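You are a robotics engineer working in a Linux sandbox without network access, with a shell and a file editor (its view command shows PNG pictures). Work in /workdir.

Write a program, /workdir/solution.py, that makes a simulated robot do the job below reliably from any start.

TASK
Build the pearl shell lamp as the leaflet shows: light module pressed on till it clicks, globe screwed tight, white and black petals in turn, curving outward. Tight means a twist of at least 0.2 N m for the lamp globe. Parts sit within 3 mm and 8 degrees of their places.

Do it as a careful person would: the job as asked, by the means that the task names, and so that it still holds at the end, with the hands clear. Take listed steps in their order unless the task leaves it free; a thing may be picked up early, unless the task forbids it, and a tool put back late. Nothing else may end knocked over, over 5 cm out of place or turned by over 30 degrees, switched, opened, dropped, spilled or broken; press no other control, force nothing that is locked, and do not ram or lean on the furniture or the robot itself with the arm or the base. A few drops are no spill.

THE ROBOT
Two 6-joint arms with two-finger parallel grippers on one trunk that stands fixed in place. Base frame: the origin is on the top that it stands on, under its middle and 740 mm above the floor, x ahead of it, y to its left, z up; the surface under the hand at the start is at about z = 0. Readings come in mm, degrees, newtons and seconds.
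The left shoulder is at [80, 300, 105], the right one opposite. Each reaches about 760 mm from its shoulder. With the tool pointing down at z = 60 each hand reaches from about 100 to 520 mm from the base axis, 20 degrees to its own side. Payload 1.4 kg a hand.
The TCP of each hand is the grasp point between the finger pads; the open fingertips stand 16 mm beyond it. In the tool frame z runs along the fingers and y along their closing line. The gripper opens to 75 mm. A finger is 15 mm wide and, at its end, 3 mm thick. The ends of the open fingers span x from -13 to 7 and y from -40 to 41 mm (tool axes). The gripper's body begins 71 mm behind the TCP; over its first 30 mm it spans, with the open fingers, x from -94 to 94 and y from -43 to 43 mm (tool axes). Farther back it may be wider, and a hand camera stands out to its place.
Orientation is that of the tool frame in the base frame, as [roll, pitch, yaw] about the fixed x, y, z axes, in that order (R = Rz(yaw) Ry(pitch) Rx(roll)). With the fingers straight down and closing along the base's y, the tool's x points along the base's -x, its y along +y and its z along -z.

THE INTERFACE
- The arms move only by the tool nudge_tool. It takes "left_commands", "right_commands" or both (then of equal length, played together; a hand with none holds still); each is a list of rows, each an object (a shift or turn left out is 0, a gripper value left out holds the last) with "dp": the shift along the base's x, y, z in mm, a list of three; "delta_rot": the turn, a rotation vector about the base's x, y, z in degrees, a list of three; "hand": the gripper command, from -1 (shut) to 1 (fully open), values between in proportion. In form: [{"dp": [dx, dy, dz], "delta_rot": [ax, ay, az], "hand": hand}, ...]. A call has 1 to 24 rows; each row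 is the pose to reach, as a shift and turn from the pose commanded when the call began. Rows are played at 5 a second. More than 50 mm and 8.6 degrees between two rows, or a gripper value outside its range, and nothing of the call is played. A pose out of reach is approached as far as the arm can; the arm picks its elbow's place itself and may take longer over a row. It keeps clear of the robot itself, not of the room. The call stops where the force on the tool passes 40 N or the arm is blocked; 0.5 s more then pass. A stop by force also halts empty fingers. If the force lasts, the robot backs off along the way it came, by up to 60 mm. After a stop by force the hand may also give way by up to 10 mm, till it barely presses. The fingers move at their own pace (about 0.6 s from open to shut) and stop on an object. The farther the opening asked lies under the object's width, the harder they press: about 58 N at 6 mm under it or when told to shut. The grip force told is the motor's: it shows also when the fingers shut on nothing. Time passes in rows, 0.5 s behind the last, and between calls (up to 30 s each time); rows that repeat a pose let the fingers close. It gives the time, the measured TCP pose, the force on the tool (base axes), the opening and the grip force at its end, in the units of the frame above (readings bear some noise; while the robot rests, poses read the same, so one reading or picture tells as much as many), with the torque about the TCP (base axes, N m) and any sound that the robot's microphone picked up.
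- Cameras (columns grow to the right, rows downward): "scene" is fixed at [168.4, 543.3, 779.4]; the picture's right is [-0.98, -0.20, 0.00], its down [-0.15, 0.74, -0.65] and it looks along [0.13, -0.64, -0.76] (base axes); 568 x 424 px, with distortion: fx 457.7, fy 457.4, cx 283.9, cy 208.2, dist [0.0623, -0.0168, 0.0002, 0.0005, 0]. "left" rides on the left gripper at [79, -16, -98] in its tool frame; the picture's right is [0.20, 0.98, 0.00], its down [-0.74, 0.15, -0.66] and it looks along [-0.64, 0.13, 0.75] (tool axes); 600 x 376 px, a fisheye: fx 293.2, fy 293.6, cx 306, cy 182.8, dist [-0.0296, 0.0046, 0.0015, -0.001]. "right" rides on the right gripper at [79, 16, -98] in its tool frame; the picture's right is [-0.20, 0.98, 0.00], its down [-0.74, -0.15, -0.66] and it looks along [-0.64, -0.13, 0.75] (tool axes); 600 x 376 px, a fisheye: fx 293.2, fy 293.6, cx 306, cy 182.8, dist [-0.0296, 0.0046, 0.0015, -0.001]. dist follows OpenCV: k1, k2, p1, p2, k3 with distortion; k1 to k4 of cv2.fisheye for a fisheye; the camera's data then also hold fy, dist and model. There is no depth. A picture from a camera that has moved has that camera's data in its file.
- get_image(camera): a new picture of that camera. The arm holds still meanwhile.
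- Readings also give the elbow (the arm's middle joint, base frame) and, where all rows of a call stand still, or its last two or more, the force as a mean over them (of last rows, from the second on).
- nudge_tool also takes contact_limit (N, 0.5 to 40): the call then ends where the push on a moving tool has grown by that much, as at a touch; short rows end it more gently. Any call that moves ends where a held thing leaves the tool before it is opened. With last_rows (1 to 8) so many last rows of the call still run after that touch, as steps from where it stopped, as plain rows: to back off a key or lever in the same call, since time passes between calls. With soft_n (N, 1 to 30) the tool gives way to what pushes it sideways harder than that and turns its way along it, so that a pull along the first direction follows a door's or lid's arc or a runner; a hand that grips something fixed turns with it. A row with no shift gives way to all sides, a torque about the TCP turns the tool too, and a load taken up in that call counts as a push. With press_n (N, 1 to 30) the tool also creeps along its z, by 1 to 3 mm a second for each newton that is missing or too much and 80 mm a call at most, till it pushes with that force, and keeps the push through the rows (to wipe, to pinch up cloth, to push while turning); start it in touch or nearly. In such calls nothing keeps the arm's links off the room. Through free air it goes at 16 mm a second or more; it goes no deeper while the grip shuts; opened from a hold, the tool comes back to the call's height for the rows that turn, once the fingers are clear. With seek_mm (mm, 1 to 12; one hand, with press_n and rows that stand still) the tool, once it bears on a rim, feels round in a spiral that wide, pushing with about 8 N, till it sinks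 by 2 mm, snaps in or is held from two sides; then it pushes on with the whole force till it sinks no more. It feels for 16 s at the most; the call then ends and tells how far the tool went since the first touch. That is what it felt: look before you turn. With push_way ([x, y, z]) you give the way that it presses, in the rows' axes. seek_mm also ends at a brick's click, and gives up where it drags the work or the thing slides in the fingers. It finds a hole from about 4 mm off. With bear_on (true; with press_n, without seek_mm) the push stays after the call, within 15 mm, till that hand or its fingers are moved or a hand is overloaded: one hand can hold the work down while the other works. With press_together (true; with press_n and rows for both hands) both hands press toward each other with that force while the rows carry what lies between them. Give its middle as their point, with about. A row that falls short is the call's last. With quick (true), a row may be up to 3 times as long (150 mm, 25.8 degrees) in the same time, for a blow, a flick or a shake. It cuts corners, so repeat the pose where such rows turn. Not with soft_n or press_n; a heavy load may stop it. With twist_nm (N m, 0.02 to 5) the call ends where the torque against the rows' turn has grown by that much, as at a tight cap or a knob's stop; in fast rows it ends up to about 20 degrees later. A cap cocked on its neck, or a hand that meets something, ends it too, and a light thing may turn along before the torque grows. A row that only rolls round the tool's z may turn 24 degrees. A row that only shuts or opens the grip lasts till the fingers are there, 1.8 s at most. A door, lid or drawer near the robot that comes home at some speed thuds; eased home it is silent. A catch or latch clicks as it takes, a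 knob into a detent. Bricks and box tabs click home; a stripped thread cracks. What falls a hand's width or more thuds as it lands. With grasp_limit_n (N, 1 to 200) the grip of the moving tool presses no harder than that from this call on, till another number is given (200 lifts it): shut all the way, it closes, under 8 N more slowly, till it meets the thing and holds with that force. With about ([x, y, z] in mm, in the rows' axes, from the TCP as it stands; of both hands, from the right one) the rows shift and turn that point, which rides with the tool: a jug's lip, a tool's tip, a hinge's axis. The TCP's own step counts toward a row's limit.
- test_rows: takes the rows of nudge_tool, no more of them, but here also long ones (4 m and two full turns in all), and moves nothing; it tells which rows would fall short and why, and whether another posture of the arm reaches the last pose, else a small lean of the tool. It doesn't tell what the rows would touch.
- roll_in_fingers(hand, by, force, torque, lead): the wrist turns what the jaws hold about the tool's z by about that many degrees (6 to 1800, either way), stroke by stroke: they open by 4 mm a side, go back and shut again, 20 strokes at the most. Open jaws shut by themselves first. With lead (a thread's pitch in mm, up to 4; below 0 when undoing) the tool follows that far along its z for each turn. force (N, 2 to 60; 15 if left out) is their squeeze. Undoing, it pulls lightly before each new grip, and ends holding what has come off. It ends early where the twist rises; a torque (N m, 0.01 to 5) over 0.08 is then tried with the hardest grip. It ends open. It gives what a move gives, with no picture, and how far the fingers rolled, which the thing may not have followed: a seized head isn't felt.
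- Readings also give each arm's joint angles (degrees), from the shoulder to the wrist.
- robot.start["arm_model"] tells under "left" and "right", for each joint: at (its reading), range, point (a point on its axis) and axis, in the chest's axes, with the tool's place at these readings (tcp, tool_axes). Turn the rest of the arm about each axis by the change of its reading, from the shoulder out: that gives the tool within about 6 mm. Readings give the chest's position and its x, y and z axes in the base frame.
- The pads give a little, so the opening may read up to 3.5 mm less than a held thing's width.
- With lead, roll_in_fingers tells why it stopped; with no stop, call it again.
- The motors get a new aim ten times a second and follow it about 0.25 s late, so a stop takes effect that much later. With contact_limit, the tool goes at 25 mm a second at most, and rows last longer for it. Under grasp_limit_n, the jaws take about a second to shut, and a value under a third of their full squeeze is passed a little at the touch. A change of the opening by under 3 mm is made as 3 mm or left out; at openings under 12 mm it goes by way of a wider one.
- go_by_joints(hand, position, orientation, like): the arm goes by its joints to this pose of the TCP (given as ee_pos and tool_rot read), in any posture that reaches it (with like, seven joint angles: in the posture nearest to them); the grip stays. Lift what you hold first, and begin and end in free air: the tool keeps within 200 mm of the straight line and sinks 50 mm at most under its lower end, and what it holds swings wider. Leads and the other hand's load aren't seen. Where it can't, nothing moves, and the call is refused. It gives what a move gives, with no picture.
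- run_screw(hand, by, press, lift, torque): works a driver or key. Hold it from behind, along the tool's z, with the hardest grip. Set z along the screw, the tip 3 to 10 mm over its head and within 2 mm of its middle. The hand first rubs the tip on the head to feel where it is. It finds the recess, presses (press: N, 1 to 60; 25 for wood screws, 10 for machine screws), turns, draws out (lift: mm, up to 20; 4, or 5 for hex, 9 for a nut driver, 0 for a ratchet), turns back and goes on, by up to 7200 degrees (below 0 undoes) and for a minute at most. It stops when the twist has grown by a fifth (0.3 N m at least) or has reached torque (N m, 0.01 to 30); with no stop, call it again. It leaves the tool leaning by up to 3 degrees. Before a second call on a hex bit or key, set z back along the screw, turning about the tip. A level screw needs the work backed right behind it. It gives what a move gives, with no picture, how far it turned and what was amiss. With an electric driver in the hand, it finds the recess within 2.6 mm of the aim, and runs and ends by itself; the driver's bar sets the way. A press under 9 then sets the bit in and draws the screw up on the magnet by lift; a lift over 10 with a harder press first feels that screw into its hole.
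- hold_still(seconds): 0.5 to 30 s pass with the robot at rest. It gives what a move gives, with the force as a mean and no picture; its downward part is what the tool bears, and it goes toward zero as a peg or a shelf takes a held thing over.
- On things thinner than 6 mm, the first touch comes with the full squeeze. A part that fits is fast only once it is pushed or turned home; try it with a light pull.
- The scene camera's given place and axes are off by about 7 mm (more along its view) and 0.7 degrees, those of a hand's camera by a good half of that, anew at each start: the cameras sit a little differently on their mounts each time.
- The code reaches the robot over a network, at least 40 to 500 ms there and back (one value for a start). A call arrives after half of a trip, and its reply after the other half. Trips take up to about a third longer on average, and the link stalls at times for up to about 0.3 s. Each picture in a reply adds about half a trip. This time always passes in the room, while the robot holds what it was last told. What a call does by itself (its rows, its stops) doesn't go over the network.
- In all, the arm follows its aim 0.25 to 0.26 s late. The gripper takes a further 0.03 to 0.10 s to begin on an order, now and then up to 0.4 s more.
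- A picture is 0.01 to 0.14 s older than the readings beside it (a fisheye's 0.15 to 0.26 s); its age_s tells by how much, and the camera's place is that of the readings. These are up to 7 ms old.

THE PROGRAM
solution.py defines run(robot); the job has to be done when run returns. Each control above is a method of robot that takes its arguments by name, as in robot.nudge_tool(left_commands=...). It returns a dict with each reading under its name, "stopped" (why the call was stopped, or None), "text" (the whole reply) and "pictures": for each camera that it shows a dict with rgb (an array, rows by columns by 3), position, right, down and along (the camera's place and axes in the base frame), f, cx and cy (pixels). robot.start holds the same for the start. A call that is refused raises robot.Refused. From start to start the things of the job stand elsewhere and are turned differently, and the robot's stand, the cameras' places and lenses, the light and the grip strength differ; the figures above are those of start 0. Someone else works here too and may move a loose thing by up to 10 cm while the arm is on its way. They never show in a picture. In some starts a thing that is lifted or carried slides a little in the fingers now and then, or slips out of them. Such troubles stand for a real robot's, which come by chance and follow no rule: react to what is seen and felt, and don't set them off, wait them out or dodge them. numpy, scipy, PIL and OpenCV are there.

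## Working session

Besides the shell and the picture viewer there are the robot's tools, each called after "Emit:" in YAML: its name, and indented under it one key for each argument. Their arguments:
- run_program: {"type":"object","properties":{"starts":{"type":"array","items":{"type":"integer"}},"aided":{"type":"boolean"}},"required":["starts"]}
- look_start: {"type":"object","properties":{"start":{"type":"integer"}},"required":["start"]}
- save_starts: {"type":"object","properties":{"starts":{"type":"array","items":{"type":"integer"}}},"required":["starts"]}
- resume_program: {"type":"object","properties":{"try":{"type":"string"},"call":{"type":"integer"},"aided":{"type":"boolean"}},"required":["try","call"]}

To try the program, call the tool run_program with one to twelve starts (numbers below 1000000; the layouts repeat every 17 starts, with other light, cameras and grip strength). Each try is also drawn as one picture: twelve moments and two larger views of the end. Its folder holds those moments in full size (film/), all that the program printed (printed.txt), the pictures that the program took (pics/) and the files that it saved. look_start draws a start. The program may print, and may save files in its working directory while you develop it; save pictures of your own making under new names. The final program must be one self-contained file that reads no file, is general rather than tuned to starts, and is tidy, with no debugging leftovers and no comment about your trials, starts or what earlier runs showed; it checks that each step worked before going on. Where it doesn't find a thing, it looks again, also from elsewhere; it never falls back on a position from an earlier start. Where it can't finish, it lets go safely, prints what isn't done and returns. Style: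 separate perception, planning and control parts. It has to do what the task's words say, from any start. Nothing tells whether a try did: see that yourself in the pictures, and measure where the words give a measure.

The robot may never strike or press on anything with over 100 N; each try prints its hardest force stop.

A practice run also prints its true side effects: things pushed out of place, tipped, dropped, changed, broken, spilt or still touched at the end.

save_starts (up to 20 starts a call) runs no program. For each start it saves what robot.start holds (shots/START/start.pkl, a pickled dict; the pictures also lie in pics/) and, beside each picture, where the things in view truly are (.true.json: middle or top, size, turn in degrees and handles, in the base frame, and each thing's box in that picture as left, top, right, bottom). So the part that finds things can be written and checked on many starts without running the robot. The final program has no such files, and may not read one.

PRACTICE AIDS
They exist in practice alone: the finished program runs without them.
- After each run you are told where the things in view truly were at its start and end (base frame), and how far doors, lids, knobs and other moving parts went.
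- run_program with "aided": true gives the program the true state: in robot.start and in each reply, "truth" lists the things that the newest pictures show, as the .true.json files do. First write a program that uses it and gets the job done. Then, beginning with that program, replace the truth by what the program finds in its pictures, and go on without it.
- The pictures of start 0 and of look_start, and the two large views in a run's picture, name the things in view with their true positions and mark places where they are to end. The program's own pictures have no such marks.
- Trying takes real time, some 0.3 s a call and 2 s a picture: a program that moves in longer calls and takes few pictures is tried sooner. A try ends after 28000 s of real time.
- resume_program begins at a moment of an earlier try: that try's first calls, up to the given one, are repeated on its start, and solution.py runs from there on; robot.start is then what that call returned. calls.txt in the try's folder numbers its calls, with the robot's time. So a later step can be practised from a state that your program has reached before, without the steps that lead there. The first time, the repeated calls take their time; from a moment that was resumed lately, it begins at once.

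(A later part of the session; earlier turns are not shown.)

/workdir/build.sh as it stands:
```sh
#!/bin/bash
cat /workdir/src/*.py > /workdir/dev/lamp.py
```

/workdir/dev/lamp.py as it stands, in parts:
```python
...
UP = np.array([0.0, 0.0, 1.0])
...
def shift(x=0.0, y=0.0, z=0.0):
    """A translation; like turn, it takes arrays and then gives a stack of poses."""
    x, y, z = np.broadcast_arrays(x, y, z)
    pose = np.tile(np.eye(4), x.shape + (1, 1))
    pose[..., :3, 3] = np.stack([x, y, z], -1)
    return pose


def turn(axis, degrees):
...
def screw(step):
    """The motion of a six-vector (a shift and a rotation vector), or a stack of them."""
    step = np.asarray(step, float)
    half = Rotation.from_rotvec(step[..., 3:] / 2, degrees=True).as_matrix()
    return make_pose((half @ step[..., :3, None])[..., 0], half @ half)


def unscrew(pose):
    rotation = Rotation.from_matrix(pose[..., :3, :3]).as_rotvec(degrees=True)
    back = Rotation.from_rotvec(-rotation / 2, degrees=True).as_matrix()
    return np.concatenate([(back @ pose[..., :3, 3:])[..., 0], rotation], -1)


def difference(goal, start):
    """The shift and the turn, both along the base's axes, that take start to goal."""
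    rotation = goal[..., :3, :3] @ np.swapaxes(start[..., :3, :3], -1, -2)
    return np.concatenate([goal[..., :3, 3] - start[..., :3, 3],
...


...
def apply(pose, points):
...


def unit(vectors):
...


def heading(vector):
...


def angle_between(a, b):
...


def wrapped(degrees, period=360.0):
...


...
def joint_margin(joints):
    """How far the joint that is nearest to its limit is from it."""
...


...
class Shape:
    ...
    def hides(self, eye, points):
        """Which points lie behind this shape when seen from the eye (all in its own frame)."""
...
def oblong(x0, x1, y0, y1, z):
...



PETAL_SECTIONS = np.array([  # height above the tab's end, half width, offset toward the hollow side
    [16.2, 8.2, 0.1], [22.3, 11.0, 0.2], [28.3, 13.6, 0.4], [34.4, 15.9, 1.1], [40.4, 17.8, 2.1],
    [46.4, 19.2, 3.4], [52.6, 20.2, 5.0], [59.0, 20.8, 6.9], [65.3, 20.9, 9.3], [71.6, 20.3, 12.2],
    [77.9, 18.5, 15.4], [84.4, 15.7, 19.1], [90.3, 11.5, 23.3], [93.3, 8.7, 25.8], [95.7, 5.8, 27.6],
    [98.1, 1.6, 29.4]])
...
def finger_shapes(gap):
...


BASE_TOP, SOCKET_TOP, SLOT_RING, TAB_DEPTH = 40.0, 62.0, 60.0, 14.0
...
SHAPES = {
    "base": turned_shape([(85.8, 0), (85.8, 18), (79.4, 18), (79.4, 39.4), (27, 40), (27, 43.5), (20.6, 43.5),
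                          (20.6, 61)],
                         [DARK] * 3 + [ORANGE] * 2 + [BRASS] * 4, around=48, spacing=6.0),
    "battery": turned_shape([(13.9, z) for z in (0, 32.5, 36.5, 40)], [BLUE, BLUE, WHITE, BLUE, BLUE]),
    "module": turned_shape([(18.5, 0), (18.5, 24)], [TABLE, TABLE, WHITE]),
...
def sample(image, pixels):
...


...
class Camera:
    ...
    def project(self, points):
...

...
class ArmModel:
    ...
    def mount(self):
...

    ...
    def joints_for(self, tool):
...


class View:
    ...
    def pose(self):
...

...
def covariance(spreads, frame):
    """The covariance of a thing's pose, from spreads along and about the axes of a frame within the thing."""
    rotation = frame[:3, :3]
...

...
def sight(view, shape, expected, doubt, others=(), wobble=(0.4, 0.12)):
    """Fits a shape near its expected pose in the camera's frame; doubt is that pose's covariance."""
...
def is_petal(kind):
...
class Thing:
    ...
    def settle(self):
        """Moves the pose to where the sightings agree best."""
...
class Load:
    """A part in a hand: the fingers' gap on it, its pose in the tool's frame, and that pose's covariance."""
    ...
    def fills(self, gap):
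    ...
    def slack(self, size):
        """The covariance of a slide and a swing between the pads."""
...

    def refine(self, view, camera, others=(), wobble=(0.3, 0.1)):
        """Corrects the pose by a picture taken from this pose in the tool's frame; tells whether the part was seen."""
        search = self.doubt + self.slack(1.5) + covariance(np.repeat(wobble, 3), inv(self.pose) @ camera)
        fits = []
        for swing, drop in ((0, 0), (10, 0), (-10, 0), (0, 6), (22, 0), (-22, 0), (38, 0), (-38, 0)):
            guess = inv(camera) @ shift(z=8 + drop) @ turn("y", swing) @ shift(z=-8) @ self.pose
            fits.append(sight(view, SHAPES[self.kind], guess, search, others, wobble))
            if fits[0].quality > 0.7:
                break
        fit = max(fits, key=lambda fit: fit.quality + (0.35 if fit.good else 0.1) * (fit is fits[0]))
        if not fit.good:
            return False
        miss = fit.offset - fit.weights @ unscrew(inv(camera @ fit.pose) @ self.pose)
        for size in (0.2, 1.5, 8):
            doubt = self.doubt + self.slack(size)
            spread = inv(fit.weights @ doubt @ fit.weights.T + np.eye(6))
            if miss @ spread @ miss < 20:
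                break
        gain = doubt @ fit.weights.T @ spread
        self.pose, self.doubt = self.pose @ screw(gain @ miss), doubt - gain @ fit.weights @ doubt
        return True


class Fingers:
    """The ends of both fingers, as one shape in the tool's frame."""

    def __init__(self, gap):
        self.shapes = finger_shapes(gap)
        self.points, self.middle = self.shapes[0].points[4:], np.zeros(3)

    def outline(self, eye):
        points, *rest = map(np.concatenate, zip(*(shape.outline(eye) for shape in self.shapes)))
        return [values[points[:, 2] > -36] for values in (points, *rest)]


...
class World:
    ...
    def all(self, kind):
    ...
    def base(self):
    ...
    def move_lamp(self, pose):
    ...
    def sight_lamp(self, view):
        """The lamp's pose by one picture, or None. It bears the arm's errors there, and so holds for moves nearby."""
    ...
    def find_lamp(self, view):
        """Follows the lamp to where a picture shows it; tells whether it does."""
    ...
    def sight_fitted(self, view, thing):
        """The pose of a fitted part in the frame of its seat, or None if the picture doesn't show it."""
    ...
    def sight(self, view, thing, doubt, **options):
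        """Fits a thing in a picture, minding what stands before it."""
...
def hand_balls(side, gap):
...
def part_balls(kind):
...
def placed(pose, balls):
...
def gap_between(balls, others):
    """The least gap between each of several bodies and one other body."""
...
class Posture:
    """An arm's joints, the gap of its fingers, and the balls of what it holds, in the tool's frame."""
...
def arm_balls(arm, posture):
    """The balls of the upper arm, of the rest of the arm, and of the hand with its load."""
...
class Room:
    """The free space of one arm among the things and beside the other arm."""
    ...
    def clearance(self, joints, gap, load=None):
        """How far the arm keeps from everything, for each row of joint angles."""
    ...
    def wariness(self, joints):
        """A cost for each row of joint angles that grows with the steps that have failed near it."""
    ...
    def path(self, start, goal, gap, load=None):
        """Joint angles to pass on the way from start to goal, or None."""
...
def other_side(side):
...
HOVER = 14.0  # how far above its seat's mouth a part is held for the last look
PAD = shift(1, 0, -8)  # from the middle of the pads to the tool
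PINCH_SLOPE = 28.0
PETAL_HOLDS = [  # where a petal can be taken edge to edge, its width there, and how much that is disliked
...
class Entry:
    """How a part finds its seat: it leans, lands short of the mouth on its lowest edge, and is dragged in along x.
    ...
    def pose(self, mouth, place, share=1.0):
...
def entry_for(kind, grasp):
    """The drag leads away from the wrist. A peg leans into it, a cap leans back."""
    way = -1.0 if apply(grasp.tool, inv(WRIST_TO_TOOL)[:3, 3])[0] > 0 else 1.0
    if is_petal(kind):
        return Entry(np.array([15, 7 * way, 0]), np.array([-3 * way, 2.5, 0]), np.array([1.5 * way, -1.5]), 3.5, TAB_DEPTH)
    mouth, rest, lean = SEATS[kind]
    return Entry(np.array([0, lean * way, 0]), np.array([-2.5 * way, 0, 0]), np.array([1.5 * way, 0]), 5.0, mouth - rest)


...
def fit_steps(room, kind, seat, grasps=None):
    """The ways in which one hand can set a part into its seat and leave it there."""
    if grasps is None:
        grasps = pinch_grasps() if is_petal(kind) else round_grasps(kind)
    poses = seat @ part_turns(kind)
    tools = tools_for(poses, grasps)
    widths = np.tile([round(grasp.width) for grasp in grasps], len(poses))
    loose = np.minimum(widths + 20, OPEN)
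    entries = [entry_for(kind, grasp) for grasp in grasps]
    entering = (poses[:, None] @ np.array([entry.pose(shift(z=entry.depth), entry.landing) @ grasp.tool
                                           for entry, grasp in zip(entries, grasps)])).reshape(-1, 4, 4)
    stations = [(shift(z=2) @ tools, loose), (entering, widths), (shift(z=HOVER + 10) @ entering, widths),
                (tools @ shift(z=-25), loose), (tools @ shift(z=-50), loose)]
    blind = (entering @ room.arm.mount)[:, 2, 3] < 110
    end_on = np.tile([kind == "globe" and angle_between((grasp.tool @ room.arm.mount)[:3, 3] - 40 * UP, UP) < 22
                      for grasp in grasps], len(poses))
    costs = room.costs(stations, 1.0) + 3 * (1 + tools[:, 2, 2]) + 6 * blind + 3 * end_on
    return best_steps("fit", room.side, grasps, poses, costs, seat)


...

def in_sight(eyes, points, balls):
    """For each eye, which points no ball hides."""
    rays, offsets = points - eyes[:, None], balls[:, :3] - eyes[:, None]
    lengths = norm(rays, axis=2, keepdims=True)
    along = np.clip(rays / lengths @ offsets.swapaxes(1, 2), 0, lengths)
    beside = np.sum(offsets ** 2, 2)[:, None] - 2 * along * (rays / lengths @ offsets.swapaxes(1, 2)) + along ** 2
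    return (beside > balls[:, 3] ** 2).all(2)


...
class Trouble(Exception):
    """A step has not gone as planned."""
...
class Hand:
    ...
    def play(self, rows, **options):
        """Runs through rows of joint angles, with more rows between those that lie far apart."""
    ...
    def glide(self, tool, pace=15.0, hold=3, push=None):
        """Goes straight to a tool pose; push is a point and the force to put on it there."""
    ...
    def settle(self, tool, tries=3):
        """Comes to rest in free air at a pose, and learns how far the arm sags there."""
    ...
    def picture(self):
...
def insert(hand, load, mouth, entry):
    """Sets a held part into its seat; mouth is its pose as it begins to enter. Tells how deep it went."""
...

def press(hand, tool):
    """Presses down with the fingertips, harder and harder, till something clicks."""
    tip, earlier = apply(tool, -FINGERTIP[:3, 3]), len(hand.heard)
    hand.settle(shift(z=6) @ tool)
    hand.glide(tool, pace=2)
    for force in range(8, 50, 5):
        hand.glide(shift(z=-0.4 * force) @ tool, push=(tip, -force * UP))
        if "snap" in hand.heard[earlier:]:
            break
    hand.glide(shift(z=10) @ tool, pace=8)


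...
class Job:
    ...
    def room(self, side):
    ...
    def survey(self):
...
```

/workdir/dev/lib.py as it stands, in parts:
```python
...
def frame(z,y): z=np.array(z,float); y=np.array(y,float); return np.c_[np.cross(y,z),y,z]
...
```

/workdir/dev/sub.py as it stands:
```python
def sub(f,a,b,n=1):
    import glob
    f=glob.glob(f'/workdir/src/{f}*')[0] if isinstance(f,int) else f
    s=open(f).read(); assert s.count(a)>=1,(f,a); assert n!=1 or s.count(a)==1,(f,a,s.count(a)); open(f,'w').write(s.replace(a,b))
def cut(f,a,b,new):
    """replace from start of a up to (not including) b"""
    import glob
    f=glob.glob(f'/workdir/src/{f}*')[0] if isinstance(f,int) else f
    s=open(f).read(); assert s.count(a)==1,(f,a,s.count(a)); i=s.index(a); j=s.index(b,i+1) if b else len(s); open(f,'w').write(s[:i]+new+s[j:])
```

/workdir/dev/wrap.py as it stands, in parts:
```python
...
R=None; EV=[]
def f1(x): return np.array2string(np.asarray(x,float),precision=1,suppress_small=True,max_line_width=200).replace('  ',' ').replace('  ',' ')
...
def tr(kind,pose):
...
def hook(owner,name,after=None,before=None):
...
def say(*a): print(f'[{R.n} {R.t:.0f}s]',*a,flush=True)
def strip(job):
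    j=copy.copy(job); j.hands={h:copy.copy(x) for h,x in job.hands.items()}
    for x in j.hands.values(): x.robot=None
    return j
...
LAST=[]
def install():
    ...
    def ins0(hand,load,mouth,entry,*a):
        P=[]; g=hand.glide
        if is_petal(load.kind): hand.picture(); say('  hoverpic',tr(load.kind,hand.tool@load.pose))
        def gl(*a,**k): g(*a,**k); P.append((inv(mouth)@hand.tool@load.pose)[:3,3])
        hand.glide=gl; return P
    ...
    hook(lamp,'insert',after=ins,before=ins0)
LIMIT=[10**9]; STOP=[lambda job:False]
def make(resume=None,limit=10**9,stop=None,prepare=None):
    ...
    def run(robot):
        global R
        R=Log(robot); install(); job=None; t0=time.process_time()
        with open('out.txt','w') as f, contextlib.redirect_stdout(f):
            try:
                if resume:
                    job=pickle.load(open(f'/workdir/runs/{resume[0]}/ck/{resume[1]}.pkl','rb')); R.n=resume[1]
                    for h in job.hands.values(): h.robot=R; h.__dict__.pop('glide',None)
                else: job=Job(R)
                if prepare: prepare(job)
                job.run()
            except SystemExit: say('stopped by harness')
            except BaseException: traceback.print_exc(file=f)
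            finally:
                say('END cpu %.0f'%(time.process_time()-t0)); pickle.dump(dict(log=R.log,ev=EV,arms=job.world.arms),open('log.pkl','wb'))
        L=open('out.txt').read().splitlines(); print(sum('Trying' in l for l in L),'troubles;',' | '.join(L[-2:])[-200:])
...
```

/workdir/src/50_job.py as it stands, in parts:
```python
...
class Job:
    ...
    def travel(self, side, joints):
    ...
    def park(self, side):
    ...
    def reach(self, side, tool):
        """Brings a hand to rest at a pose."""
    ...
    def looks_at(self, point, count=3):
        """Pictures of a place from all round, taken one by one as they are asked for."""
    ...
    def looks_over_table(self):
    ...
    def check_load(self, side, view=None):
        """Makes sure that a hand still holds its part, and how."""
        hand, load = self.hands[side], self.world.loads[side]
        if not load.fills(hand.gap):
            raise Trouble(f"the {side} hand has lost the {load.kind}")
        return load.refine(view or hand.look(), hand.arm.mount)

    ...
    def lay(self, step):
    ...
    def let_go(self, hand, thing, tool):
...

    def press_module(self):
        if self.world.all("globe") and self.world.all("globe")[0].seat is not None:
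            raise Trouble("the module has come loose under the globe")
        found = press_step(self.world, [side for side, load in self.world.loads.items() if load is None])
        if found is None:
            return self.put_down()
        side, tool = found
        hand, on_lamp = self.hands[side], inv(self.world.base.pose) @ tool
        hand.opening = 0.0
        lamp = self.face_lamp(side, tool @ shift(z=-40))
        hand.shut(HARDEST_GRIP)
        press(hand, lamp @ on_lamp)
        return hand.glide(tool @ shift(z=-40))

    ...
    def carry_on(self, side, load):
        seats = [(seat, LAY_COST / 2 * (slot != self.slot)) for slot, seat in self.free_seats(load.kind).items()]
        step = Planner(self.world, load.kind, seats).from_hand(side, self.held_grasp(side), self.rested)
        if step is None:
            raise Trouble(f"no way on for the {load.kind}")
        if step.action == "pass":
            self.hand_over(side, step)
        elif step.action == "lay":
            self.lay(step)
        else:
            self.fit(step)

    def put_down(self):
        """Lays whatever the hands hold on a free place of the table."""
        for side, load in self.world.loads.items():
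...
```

```bash
cd /workdir; cat > /tmp/e1.py <<'E'
import sys; sys.path.insert(0,'/workdir/dev')
from sub import *
cut(35,'def in_sight(','','''def in_sight(eye, points, balls):
    """Which points no ball hides."""
    rays, offsets = points - eye, balls[:, :3] - eye
    along = unit(rays) @ offsets.T
    nearest = np.clip(along, 0, norm(rays, axis=1, keepdims=True))
    return (np.sum(offsets ** 2, 1) - 2 * nearest * along + nearest ** 2 > balls[:, 3] ** 2).all(1)


def watch_posts(room, kind, mouth, petal, holder):
    """Joint angles from which the free hand's camera sees a slot and the foot of a petal over it, with their worth.

    holder are the balls of the other arm in the postures that it will have, the first with the petal at this pose.
    """
    world, arm = room.world, room.arm
    random, tries, target = np.random.default_rng(3), 12000, mouth[:3, 3] + 15 * UP
    bearing = heading(target - [60, 300 * arm.sign, 0]) + random.uniform(-90, 90, tries)
    tools = (turn("z", bearing) @ turn("y", 180 - random.uniform(-10, 85, tries))
             @ turn("z", random.uniform(-115, 115, tries)))
    rays = unit(random.uniform([-0.55, -0.6, 1], [-0.35, 0.6, 1], (tries, 3))) * random.uniform(170, 360, (tries, 1))
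    tools = shift(*target) @ tools @ shift(*(-rays - arm.mount[:3, 3]).T)
    joints, eyes = arm.joints_for(tools), (tools @ arm.mount)[:, :3, 3]
    usable = np.flatnonzero((joint_margin(joints) > 6) & (abs(angle_between(eyes - target, UP) - 42) < 22))[:1500]
    usable = np.concatenate([
        chunk[(gap_between(np.concatenate(arm_balls(arm, Posture(joints[chunk], 0)), 1), np.concatenate(holder)) > 28)
              & (room.clearance(joints[chunk], 0) > 20)] for chunk in np.array_split(usable, len(usable) // 50 + 1)])
    rim = apply(petal, [(way * half, y, z) for z, half, y in PETAL_SECTIONS[:7] for way in (1, -1)])
    slots = apply(world.base.pose @ turn("z", 60.0 * np.array(world.open_slots)), [[SLOT_RING, 0, BASE_TOP]])[:, 0]
    points = np.r_[rim, apply(mouth, oblong(-9, 9, -4, 4, 0)), slots]
    tip = part_balls(kind)[part_balls(kind)[:, 2] > 68]
    things = np.concatenate([placed(t.pose, part_balls(t.kind)) for t in world.fitted] + [placed(petal, tip)])
    blockers = np.r_[things + [0, 0, 0, 4], holder[0]]

    def worth(index):
        eye, tool = eyes[index], tools[index]
        seen = in_sight(eye, points, np.r_[blockers, placed(tool, hand_balls(arm.side, 0)[:-3])])
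        seen &= sample(arm.camera.field, arm.camera.project(apply(inv(tool @ arm.mount), points))[None])[0] == 255
        behind = rim + (rim - eye) * (BASE_TOP - rim[:, 2:]) / (rim - eye)[:, 2:] - world.base.pose[:3, 3]
        clear = np.where((norm(behind[:, :2], axis=1) < 78) | (kind == "black petal"), 1, 0.25)
        slot = seen[14:18].all() + 0.15 * min(seen[18:].sum(), 3) + 0.1
        return np.mean(seen[:14] * clear) * slot * 200 / norm(eye - target)

    worths = np.array([worth(index) for index in usable]) / (1 + room.wariness(joints[usable]))
    best = np.argsort(-worths)
    return joints[usable[best]], unit(eyes[usable[best]] - target), worths[best]
''')
E
python3 /tmp/e1.py; ./build.sh; export OMP_NUM_THREADS=1 OPENBLAS_NUM_THREADS=1; cd dev; python3 plan5.py 8 2 6 7 | cut -c1-125
```

```text
8 base [393. 248.]
 s0 az -16 w  |                                          | r c12.3 n521 w0.77 az 135 el 64 w2 0.63@ 40 0.8s
 s0 az -16 b  |                                          | r c13.4 n470 w1.28 az 135 el 48 w2 1.05@ 63 0.7s
 s1 az  44 w  | l c 3.8 n308 w0.53 az-120 el 49 w2 0.30@ 23 0.3s |                                         
 s1 az  44 b  | l c 3.8 n285 w1.09 az-131 el 44 w2 0.93@ 13 0.3s |                                         
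 s2 az 104 w  | l c 1.3 n299 w0.97 az  93 el 48 w2 0.76@ 21 0.3s |                                         
 s2 az 104 b  | l c 1.3 n285 w1.09 az 123 el 49 w2 1.06@ 36 0.3s |                                         
 s3 az 164 w  | l c 1.0 n208 w1.19 az  41 el 36 w2 0.96@ 29 0.5s | r c10.4 n188 w1.82 az -14 el 46 w2 1.57@ 28 0.7s
 s3 az 164 b  | l c 1.0 n202 w1.41 az  62 el 31 w2 0.80@ 58 0.5s | r c10.4 n172 w1.47 az -12 el 39 w2 1.09@ 43 0.7s
 s4 az-136 w  | l c 1.2 n 76 w1.01 az  -4 el 31 w2 0.89@ 35 0.6s |                                         
 s4 az-136 b  | l c 1.2 n 76 w1.18 az  17 el 27 w2 0.77@ 55 0.6s |                                         
 s5 az -76 w  | l c 2.9 n 49 w1.01 az -38 el 41 w2 0.65@ 32 0.5s | r c 4.4 n200 w0.89 az-124 el 56 w2 0.47@ 18 0.7s
 s5 az -76 b  | l c 2.9 n 49 w1.18 az -32 el 28 w2 0.82@ 41 0.5s | r c 4.4 n190 w1.15 az-124 el 56 w2 0.99@ 20 0.6s
2 base [171. -78.]
 s0 az -71 w  |                                          | r c 1.3 n276 w0.89 az-125 el 59 w2 0.55@ 56 0.7s
 s0 az -71 b  |                                          | r c 1.3 n265 w1.04 az 133 el 48 w2 1.03@ 54 0.7s
 s1 az -11 w  | l c 3.1 n267 w1.03 az -88 el 39 w2 0.79@ 40 0.7s | r c 2.4 n319 w0.85 az  84 el 43 w2 0.80@ 24 0.7s
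 s1 az -11 b  | l c 3.1 n235 w1.38 az-126 el 49 w2 1.25@ 50 0.7s | r c 2.4 n294 w1.24 az 133 el 43 w2 0.95@ 49 0.7s
 s2 az  49 w  | l c 1.3 n247 w0.50 az-125 el 49 w2 0.24@ 46 0.7s |                                         
 s2 az  49 b  | l c 1.3 n229 w0.97 az-129 el 47 w2 0.81@ 14 0.7s |                                         
 s3 az 109 w  | l c 1.2 n239 w0.94 az 134 el 60 w2 0.85@ 24 0.7s |                                         
 s3 az 109 b  | l c 1.2 n225 w1.21 az 134 el 60 w2 1.05@ 29 0.7s |                                         
 s4 az 169 w  |                                          |                                         
 s4 az 169 b  |                                          |                                         
 s5 az-131 w  |                                          | r c 1.2 n241 w0.74 az-119 el 53 w2 0.32@ 25 0.7s
 s5 az-131 b  |                                          | r c 1.2 n222 w1.04 az-119 el 53 w2 0.94@ 18 0.7s
6 base [419.  17.]
 s0 az 169 w  | l c 1.0 n169 w1.07 az  87 el 47 w2 0.90@ 46 0.7s | r c 1.8 n239 w1.53 az -53 el 46 w2 1.05@ 49 0.6s
 s0 az 169 b  | l c 1.0 n166 w1.24 az  61 el 35 w2 0.83@ 56 0.6s | r c 1.8 n232 w1.44 az -25 el 28 w2 0.88@ 50 0.7s
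 s1 az-131 w  | l c 1.9 n118 w1.36 az  20 el 41 w2 0.99@ 38 0.6s | r c 1.0 n278 w1.21 az -66 el 39 w2 0.90@ 30 0.7s
 s1 az-131 b  | l c 1.9 n117 w1.42 az   3 el 32 w2 0.87@ 56 0.7s | r c 1.0 n268 w1.31 az -52 el 27 w2 0.99@ 62 0.7s
 s2 az -71 w  |                                          | r c 1.8 n518 w0.85 az-135 el 62 w2 0.63@ 26 0.7s
 s2 az -71 b  |                                          | r c 1.8 n487 w1.11 az-141 el 57 w2 0.99@ 22 0.7s
 s3 az -11 w  |                                          | r c 4.5 n742 w0.89 az  95 el 52 w2 0.80@ 23 0.8s
 s3 az -11 b  |                                          | r c 4.5 n681 w1.30 az 127 el 37 w2 1.16@ 41 0.8s
 s4 az  49 w  | l c 2.0 n633 w0.80 az 120 el 54 w2 0.39@ 67 0.8s |                                         
 s4 az  49 b  | l c 2.0 n597 w1.04 az 128 el 48 w2 1.03@ 66 0.7s |                                         
 s5 az 109 w  | l c 1.1 n408 w0.92 az  84 el 41 w2 0.67@ 37 0.7s | r c 3.0 n 67 w1.22 az   8 el 37 w2 1.19@ 29 0.6s
 s5 az 109 b  | l c 1.1 n393 w1.25 az  76 el 31 w2 1.04@ 49 0.7s | r c 3.0 n 67 w1.41 az -26 el 32 w2 0.92@ 66 0.6s
7 base [163.  23.]
 s0 az  99 w  | l c 1.0 n276 w0.36 az-122 el 46 w2 0.31@ 78 0.6s |                                         
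 s0 az  99 b  | l c 1.0 n253 w1.00 az 132 el 31 w2 0.70@ 78 0.6s |                                         
 s1 az 159 w  | l c 3.3 n281 w0.96 az  71 el 48 w2 0.95@ 24 0.7s |                                         
 s1 az 159 b  | l c 3.3 n268 w1.20 az  70 el 27 w2 0.96@ 49 0.6s |                                         
 s2 az-141 w  |                                          | r c 2.8 n281 w0.97 az-121 el 56 w2 0.94@ 32 0.7s
 s2 az-141 b  |                                          | r c 3.0 n256 w1.15 az-121 el 56 w2 1.13@ 41 0.6s
 s3 az -81 w  |                                          | r c 1.0 n279 w0.55 az 128 el 57 w2 0.17@ 47 0.7s
 s3 az -81 b  |                                          | r c 1.0 n255 w0.78 az 132 el 28 w2 0.70@ 29 0.6s
 s4 az -21 w  | l c 5.0 n497 w1.28 az -53 el 52 w2 1.12@ 38 0.7s | r c 1.7 n209 w0.72 az  63 el 36 w2 0.71@ 39 0.6s
 s4 az -21 b  | l c 5.0 n446 w1.47 az-120 el 56 w2 1.09@ 57 0.6s | r c 1.7 n203 w1.17 az 131 el 35 w2 0.74@ 54 0.6s
 s5 az  39 w  | l c 1.3 n244 w0.60 az -87 el 45 w2 0.52@ 27 0.6s |                                         
 s5 az  39 b  | l c 1.3 n235 w1.37 az-122 el 39 w2 0.56@ 27 0.6s |                                         
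```

```bash
cd /workdir; cat > /tmp/e1.py <<'E'
import sys; sys.path.insert(0,'/workdir/dev')
from sub import *
# perception
sub(25,'''    def refine(self, view, camera, others=(), wobble=(0.3, 0.1)):
        """Corrects the pose by a picture taken from this pose in the tool's frame; tells whether the part was seen."""
''','''    def follow(self, view, camera, others):
        """Corrects the pose by a picture that the other hand has taken from this pose in the tool's frame."""
        eye = inv(self.pose) @ camera
        fit = sight(view, SHAPES[self.kind], inv(eye), self.doubt + self.slack(0.7), others, (0.2, 0.05))
        if fit.seen * fit.match < 0.15:
            return False
        depth = 0.006 * np.r_[eye[:3, 3], 0, 0, 0]
        self.take_in(fit, camera, np.outer(depth, depth))
        return True

    def take_in(self, fit, camera, blur):
        miss = fit.offset - fit.weights @ unscrew(inv(camera @ fit.pose) @ self.pose)
        for size in (0.2, 1.5, 8):
            doubt = self.doubt + self.slack(size)
            spread = inv(fit.weights @ (doubt + blur) @ fit.weights.T + np.eye(6))
            if miss @ spread @ miss < 20:
                break
        gain = doubt @ fit.weights.T @ spread
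        self.pose, self.doubt = self.pose @ screw(gain @ miss), doubt - gain @ fit.weights @ doubt

    def refine(self, view, camera, others=(), wobble=(0.3, 0.1)):
        """Corrects the pose by a picture taken from this pose in the tool's frame; tells whether the part was seen."""
''')
cut(25,'''        if not fit.good:
            return False
        miss =''','''

class Fingers''','''        if fit.good:
            self.take_in(fit, camera, 0)
        return fit.good
''')
# planning
sub(35,'PINCH_SLOPE = 28.0','PINCH_SLOPE = 25.0')
sub(35,'''Entry(np.array([15, 7 * way, 0]), np.array([-3 * way, 2.5, 0]), np.array([1.5 * way, -1.5]), 3.5, TAB_DEPTH)''','''Entry(np.array([15, 13 * way, 0]), np.array([-2 * way, 1.5, 0]), np.array([1.5 * way, -1.5]), 2.5, TAB_DEPTH)''')
sub(35,'''    blind = (entering @ room.arm.mount)[:, 2, 3] < 110
''','''    blind = ((entering @ room.arm.mount)[:, 2, 3] < 110) & (not is_petal(kind))
''')
# control
sub(40,'''def press(hand, tool):''','''def plant(hand, load, mouth, entry, look):
    """Sets a held petal into its slot, with a look after each move. Tells how deep it went."""
    mirror = np.array([np.sign(entry.drag[0]), 1, 1])

    def place():
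        return (inv(mouth) @ hand.tool @ load.pose)[:3, 3] * mirror

    def go(goal, shares=(1, 1), force=(0, 0, 0), pace=2.0):
        pose = entry.pose(mouth, mirror * goal, np.r_[shares, 0])
        hand.glide(pose @ inv(load.pose), pace, push=(pose[:3, 3], mouth[:3, :3] @ (mirror * force)))
        look()

    landing = entry.landing * mirror
    for _ in range(3):
        hand.settle(entry.pose(mouth, entry.landing + 6 * UP) @ inv(load.pose), tries=2)
        look()
        if norm(place() - landing - 6 * UP) < 1.8:
            break
    go(landing + 0.8 * UP)
    for pull in (1.3, 2.2, 3.2):
        go([landing[0], -0.3, -0.8], force=(0, -pull, -0.7))
        if place()[1] < 0.8:
            break
    for pull in (1.3, 2.2, 3.2):
        if abs(place()[:2]).max() > 4.5:
            return 0.0
        go([0.3, -0.3, -0.5], (0.5, 1), (pull, -0.5, 0))
        go([0.3, 0, -4], (0.3, 0.8), (0.6 * pull, -0.3, -0.5))
        if place()[2] < -entry.caught:
            break
    else:
        return 0.0
    go(place() - 2 * UP, (0, 0), -UP)
    stalls = 0
    while place()[2] > 0.7 - entry.depth and stalls < 3:
        before = place()
        go(before * [1, 1, 0] + max(before[2] - 5, -entry.depth - 1) * UP, (0, 0), -(1 + 1.5 * stalls) * UP)
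        stalls += place()[2] > before[2] - 1
    return -place()[2]


def press(hand, tool):''')
# job
sub(50,'''    def press_module(self):''','''    def watch_from(self, side, joints):
        """Takes a hand to a post by the lamp; gives its picture and the lamp's pose in that."""
        world, hand = self.world, self.hands[side]
        self.travel(side, joints)
        hand.play([hand.aim] * 3)
        view = hand.look()
        lamp = world.sight_lamp(view)
        if lamp is None:
            looks = itertools.chain([view], self.looks_at(world.base.middle), self.looks_over_table())
            found = any(world.find_lamp(look) for look in looks)
            raise Trouble("the lamp had to be looked for" if found else "the lamp is nowhere to be seen")
        if norm(difference(lamp, world.base.pose)) > 14:
            world.move_lamp(lamp)
            raise Trouble("the lamp has moved")
        return view, lamp

    def fit_petal(self, step):
        """One hand plants the petal while the other hand's camera watches its foot."""
        world, load, hand = self.world, self.world.loads[step.side], self.hands[step.side]
        watcher, entry = self.hands[other_side(step.side)], entry_for(load.kind, step.grasp)
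        mouth, seat = step.pose @ shift(z=entry.depth), inv(world.base.pose) @ step.pose
        hover, low = entry.pose(mouth, entry.landing + STANDOFF * UP, 0.5), entry.pose(mouth, entry.landing + 6 * UP)
        tools = [low @ step.grasp.tool, hover @ step.grasp.tool, step.tool, step.tool @ shift(z=-50)]
        holder = [np.concatenate(arm_balls(hand.arm, Posture(hand.arm.joints_for(tool), 20))) for tool in tools]
        joints, ways, worths = watch_posts(Room(world, watcher.side, world.things), load.kind, mouth, low, holder)
        if not len(joints):
            raise Trouble("no place to watch the slot from")
        first = np.argmax(worths * np.sin(np.radians(np.minimum(angle_between(ways, ways[0]), 60))))
        held = Load(load.kind, load.width, load.pose, load.doubt + covariance([4, 4, 4, 1.5, 1.5, 1.5], inv(load.pose)))

        def look(view=None):
            view = view or watcher.look()
            camera = world.base.pose @ inv(lamp) @ view.pose
            others = [(thing.shape, inv(camera) @ thing.pose) for thing in [world.base] + world.fitted]
            others += [(finger, inv(camera) @ hand.tool) for finger in finger_shapes(hand.gap)]
            if not (held.fills(hand.gap) and held.follow(view, inv(hand.tool) @ camera, others)):
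                raise Trouble(f"the {held.kind} can't be seen over its slot")

        def look_again():
            held.doubt = held.doubt + covariance([0.5, 0.5, 0.5, 0.4, 0.4, 0.4], shift(z=30))
            look()

        self.park(step.side)
        watcher.opening = 0.0
        lamp = self.watch_from(watcher.side, joints[first])[1]
        self.reach(step.side, hover @ inv(load.pose))
        look()
        view, lamp = self.watch_from(watcher.side, joints[0])
        look(view)
        self.busy = step.side
        for _ in range(3):
            with suppress(Stopped):
                if plant(hand, held, mouth, entry, look_again) > entry.depth - 2.5:
                    break
            hand.glide(shift(z=6 + max(mouth[2, 3] - (hand.tool @ held.pose)[2, 3], 0)) @ hand.tool, pace=4)
            look_again()
        else:
            hand.glide(hover @ inv(held.pose))
            raise Trouble(f"the {load.kind} has not gone in well")
        tool, thing = hand.tool, Thing(load.kind, step.pose, seat=seat)
        hand.glide(tool)
        self.let_go(hand, thing, tool)
        world.sight_fitted(watcher.look(), thing)

    def press_module(self):''')
sub(50,'''            self.lay(step)
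        else:
            self.fit(step)
''','''            self.lay(step)
        elif is_petal(load.kind):
            self.fit_petal(step)
        else:
            self.fit(step)
''')
sub(35,'''PAD = shift(1''','''STANDOFF = 22.0  # the same for a petal, at which the other hand looks
PAD = shift(1''')
sub(50,'''        return load.refine(view or hand.look(), hand.arm.mount)''','''        return load.width < 10 or load.refine(view or hand.look(), hand.arm.mount)''')
E
python3 /tmp/e1.py; ./build.sh; grep -n "def hand_over" -A26 src/50_job.py | tail -10
```

```text
224-        giver.glide(giver.tool @ shift(z=-APPROACH))
225-        taker.play([taker.aim])
226-        view = giver.look()
227-        taken.refine(view, inv(taker.tool) @ view.pose, taker.fingers_in(view), (2.0, 0.7))
228-        self.check_load(step.side)
229-        self.park(side)
230-
231-    def lay(self, step):
232-        load = self.world.loads[step.side]
233-        self.park(other_side(step.side))
```

```bash
cd /workdir; cat > /tmp/e1.py <<'E'
import sys; sys.path.insert(0,'/workdir/dev')
from sub import *
W='/workdir/dev/wrap.py'
sub(W,'''        if is_petal(load.kind): hand.picture(); say('  hoverpic',tr(load.kind,hand.tool@load.pose))
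''','')
sub(W,'''LIMIT=[10**9]''','''    hook(Job,'fit_petal',before=lambda j,s:(say('FITP',s.side,f'cost {s.cost:.1f}',f1(s.pose[:3,3]),'az %.0f'%heading(s.pose[:,1]),'down',f1(angle_between(s.tool[:3,2],-UP))),G.update(step=s,toured=False,mouth=s.pose@shift(z=14),hand=j.hands[s.side])))
    hook(lamp,'watch_posts',after=lambda r,c,*a:G.update(posts=r))
    def fo(r,c,l,view,camera,others):
        b=LAST[-1]; h=G['hand']; M=inv(G['mouth'])@h.tool; d=(M@camera)[:3,3]
        EV.append(dict(k='load',n=view.n,before=c,after=copy.copy(l),camera=camera,others=others,side=view.arm.side,gap=view.gap,M=M,follow=True,tag=G.get('tag')))
        say('   see',G.get('tag') or '',int(r),'s%.2f m%.2f'%(b.seen,b.match),'eye %.0f/%.0f/%.0f'%(wrapped(heading(d)-90),90-angle_between(d,UP),norm(d)),'at',f1(unscrew(M@l.pose)[3:]),f1((M@l.pose)[:3,3]),'step',f1(((M@l.pose)-(M@c.pose))[:3,3]),'sd',f1(np.sqrt(np.diag(l.doubt))[:3]),'err',tr(l.kind,h.tool@l.pose).split('err')[-1],'F',f1(R.last[h.side+'_ft_force']))
    hook(Load,'follow',after=fo,before=lambda l,*a:copy.copy(l))
    def tour(hand,load,mouth,entry,look):
        if G['toured'] or not G.get('tour'): return
        G['toured']=True; job=G['job']; w=job.hands[other_side(hand.side)]; J,D,Wo=G['posts']; world=job.world
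        hand.settle(entry.pose(mouth,entry.landing+6*UP)@inv(load.pose),tries=2); look(); ch=[0]
        for k in range(G['tour']):
            ch.append(int(np.argmax(np.sqrt(Wo)*np.min([angle_between(D,D[c]) for c in ch],0))))
            try:
                job.travel(w.side,J[ch[-1]]); w.play([w.aim]*3); v=w.look(); L=world.sight_lamp(v)
                if L is None: continue
                cam=world.base.pose@inv(L)@v.pose
                others=[(t.shape,inv(cam)@t.pose) for t in [world.base]+world.fitted]+[(f,inv(cam)@hand.tool) for f in finger_shapes(hand.gap)]
                l=copy.copy(load); l.doubt=l.doubt+covariance([2,2,2,1.5,1.5,1.5],shift(z=30)); G['tag']='T%.1f'%Wo[ch[-1]]; l.follow(v,inv(hand.tool)@cam,others); G['tag']=None
            except Trouble as t: say('tour',t)
        job.travel(w.side,J[0]); w.play([w.aim]*3)
    hook(lamp,'plant',before=tour,after=lambda r,c,*a:say('  planted',f1(r)))
G={}
LIMIT=[10**9]''')
sub(W,"                if prepare: prepare(job)","                G['job']=job\n                if prepare: prepare(job)")
E
python3 /tmp/e1.py; cat > solution.py <<'E'
import sys; sys.path.insert(0,'/workdir/dev'); import wrap
wrap.G['tour']=3
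run=wrap.make(limit=620)
E
python3 -c "import solution"; cat dev/o.sh
```

```text
#!/bin/bash
# o.sh run [from-call] [n lines] [width]
grep -v "^   \[" /workdir/runs/$1*/out.txt | sed -E "s/\{'name': 'lamp globe', 'centre': (\[[^]]*\]).*'yaw': ([-0-9.]*).*/\1 \2/; s/ sd \[[^]]*\]//; s/; the commanded pose is now the measured one//; s/truth \[[^]]*\] //" | awk -v f=${2:-0} '/^\[[0-9]+ /{n=substr($1,2)+0} n>=f' | cut -c1-${4:-260} | awk '{k=substr($0,index($0,"]")+1); if(k!=p1 && k!=p2) print; p2=p1; p1=k}' | head -${3:-60}
```

```bash
cd /workdir; cat >> dev/wrap.py <<'E'
def petals_only(job,skip_white=False):
    job.survey(); W=job.world; b=W.base.pose
    for k,z in(('battery',40),('module',62),('globe',44)): W.things.append(Thing(k,b@shift(z=z),seat=shift(z=z)))
    job.heard.append('snap'); job.tight=True
    if skip_white:
        st=job.stages; job.stages=lambda:[s for s in st() if 'white' not in s[0]]
E
sed -i 's/j=copy.copy(job); j.hands=/j=copy.copy(job); j.__dict__.pop("stages",None); j.hands=/' dev/wrap.py
cat > solution.py <<'E'
import sys,os; sys.path.insert(0,'/workdir/dev'); import wrap
wrap.G['tour']=3
n=int(os.getcwd().split('start')[-1])
run=wrap.make(limit=90,prepare=lambda j:wrap.petals_only(j,n%2))
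E
```

```text
(no output)
```

Emit:
run_program:
  starts: [139,150]
  aided: true

```text
start 139: the program ran to its end; ended at 254 s after 161 calls; force stops 0; side effects: petal black2 is still touched; picture: runs/046_start139/film.png
truly, at the start (base frame, mm): lamp base middle [376.0, -18.0, 31.0], turned 4.0 degrees; lamp battery middle [275.0, 309.0, 20.0], turned -56.0 degrees; white shell petal middle [173.0, 113.0, 10.0], turned 23.0 degrees; white shell petal middle [325.0, 158.0, 10.0], turned 136.0 degrees; white shell petal middle [448.0, 161.0, 10.0], turned -171.0 degrees; black shell petal middle [547.0, -194.0, 10.0], turned -87.0 degrees; black shell petal middle [208.0, -101.0, 10.0], turned -85.0 degrees; black shell petal middle [93.0, -99.0, 10.0], turned 96.0 degrees; light module middle [565.0, -113.0, 12.0], turned -103.0 degrees; lamp globe middle [241.0, -251.0, 29.0], turned -159.0 degrees; leaflet middle [634.0, 198.0, 133.0], turned -83.0 degrees; polished half shell middle [670.0, -350.0, 6.0], turned -90.0 degrees; polished half shell middle [610.0, -500.0, 6.0], turned -20.0 degrees
truly, at the end (base frame, mm): lamp base middle [376.0, -18.0, 31.0], turned 4.0 degrees; lamp battery middle [275.0, 309.0, 20.0], turned -56.0 degrees; white shell petal middle [173.0, 113.0, 10.0], turned 23.0 degrees; white shell petal middle [325.0, 158.0, 10.0], turned 136.0 degrees; white shell petal middle [448.0, 161.0, 10.0], turned -171.0 degrees; black shell petal middle [547.0, -194.0, 10.0], turned -87.0 degrees; black shell petal middle [340.0, -78.0, 109.0], turned 147.0 degrees; black shell petal middle [93.0, -99.0, 10.0], turned 96.0 degrees; light module middle [565.0, -113.0, 12.0], turned -103.0 degrees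; lamp globe middle [241.0, -251.0, 29.0], turned -159.0 degrees; leaflet middle [634.0, 198.0, 133.0], turned -83.0 degrees
1 troubles; [161 254s] stopped by harness | [161 254s] END cpu 34

start 150: the program ran to its end; ended at 275 s after 154 calls; force stops 0; side effects: petal white2 is still touched; picture: runs/046_start150/film.png
truly, at the start (base frame, mm): lamp base middle [377.0, -178.0, 31.0], turned 82.0 degrees; lamp battery middle [212.0, 132.0, 20.0], turned 53.0 degrees; white shell petal middle [219.0, -105.0, 10.0], turned 29.0 degrees; white shell petal middle [133.0, -64.0, 10.0], turned -13.0 degrees; white shell petal middle [422.0, 20.0, 10.0], turned 174.0 degrees; black shell petal middle [309.0, -513.0, 10.0], turned 29.0 degrees; black shell petal middle [417.0, -481.0, 10.0], turned 151.0 degrees; black shell petal middle [202.0, -332.0, 10.0], turned -76.0 degrees; light module middle [249.0, 45.0, 12.0], turned 29.0 degrees; lamp globe middle [185.0, -214.0, 29.0], turned 43.0 degrees; leaflet middle [618.0, 63.0, 133.0], turned -83.0 degrees; polished half shell middle [670.0, -550.0, 6.0], turned -90.0 degrees
truly, at the end (base frame, mm): lamp base middle [377.0, -178.0, 31.0], turned 82.0 degrees; lamp battery middle [212.0, 132.0, 20.0], turned 53.0 degrees; white shell petal middle [219.0, -105.0, 10.0], turned 29.0 degrees; white shell petal middle [439.0, -157.0, 113.0], turned -69.0 degrees; white shell petal middle [422.0, 20.0, 10.0], turned 174.0 degrees; black shell petal middle [309.0, -513.0, 10.0], turned 29.0 degrees; black shell petal middle [417.0, -481.0, 10.0], turned 151.0 degrees; black shell petal middle [202.0, -332.0, 10.0], turned -76.0 degrees; light module middle [249.0, 45.0, 12.0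], turned 29.0 degrees; lamp globe middle [185.0, -214.0, 29.0], turned 43.0 degrees; leaflet middle [618.0, 63.0, 133.0], turned -83.0 degrees
1 troubles; [154 275s] stopped by harness | [154 275s] END cpu 27
```

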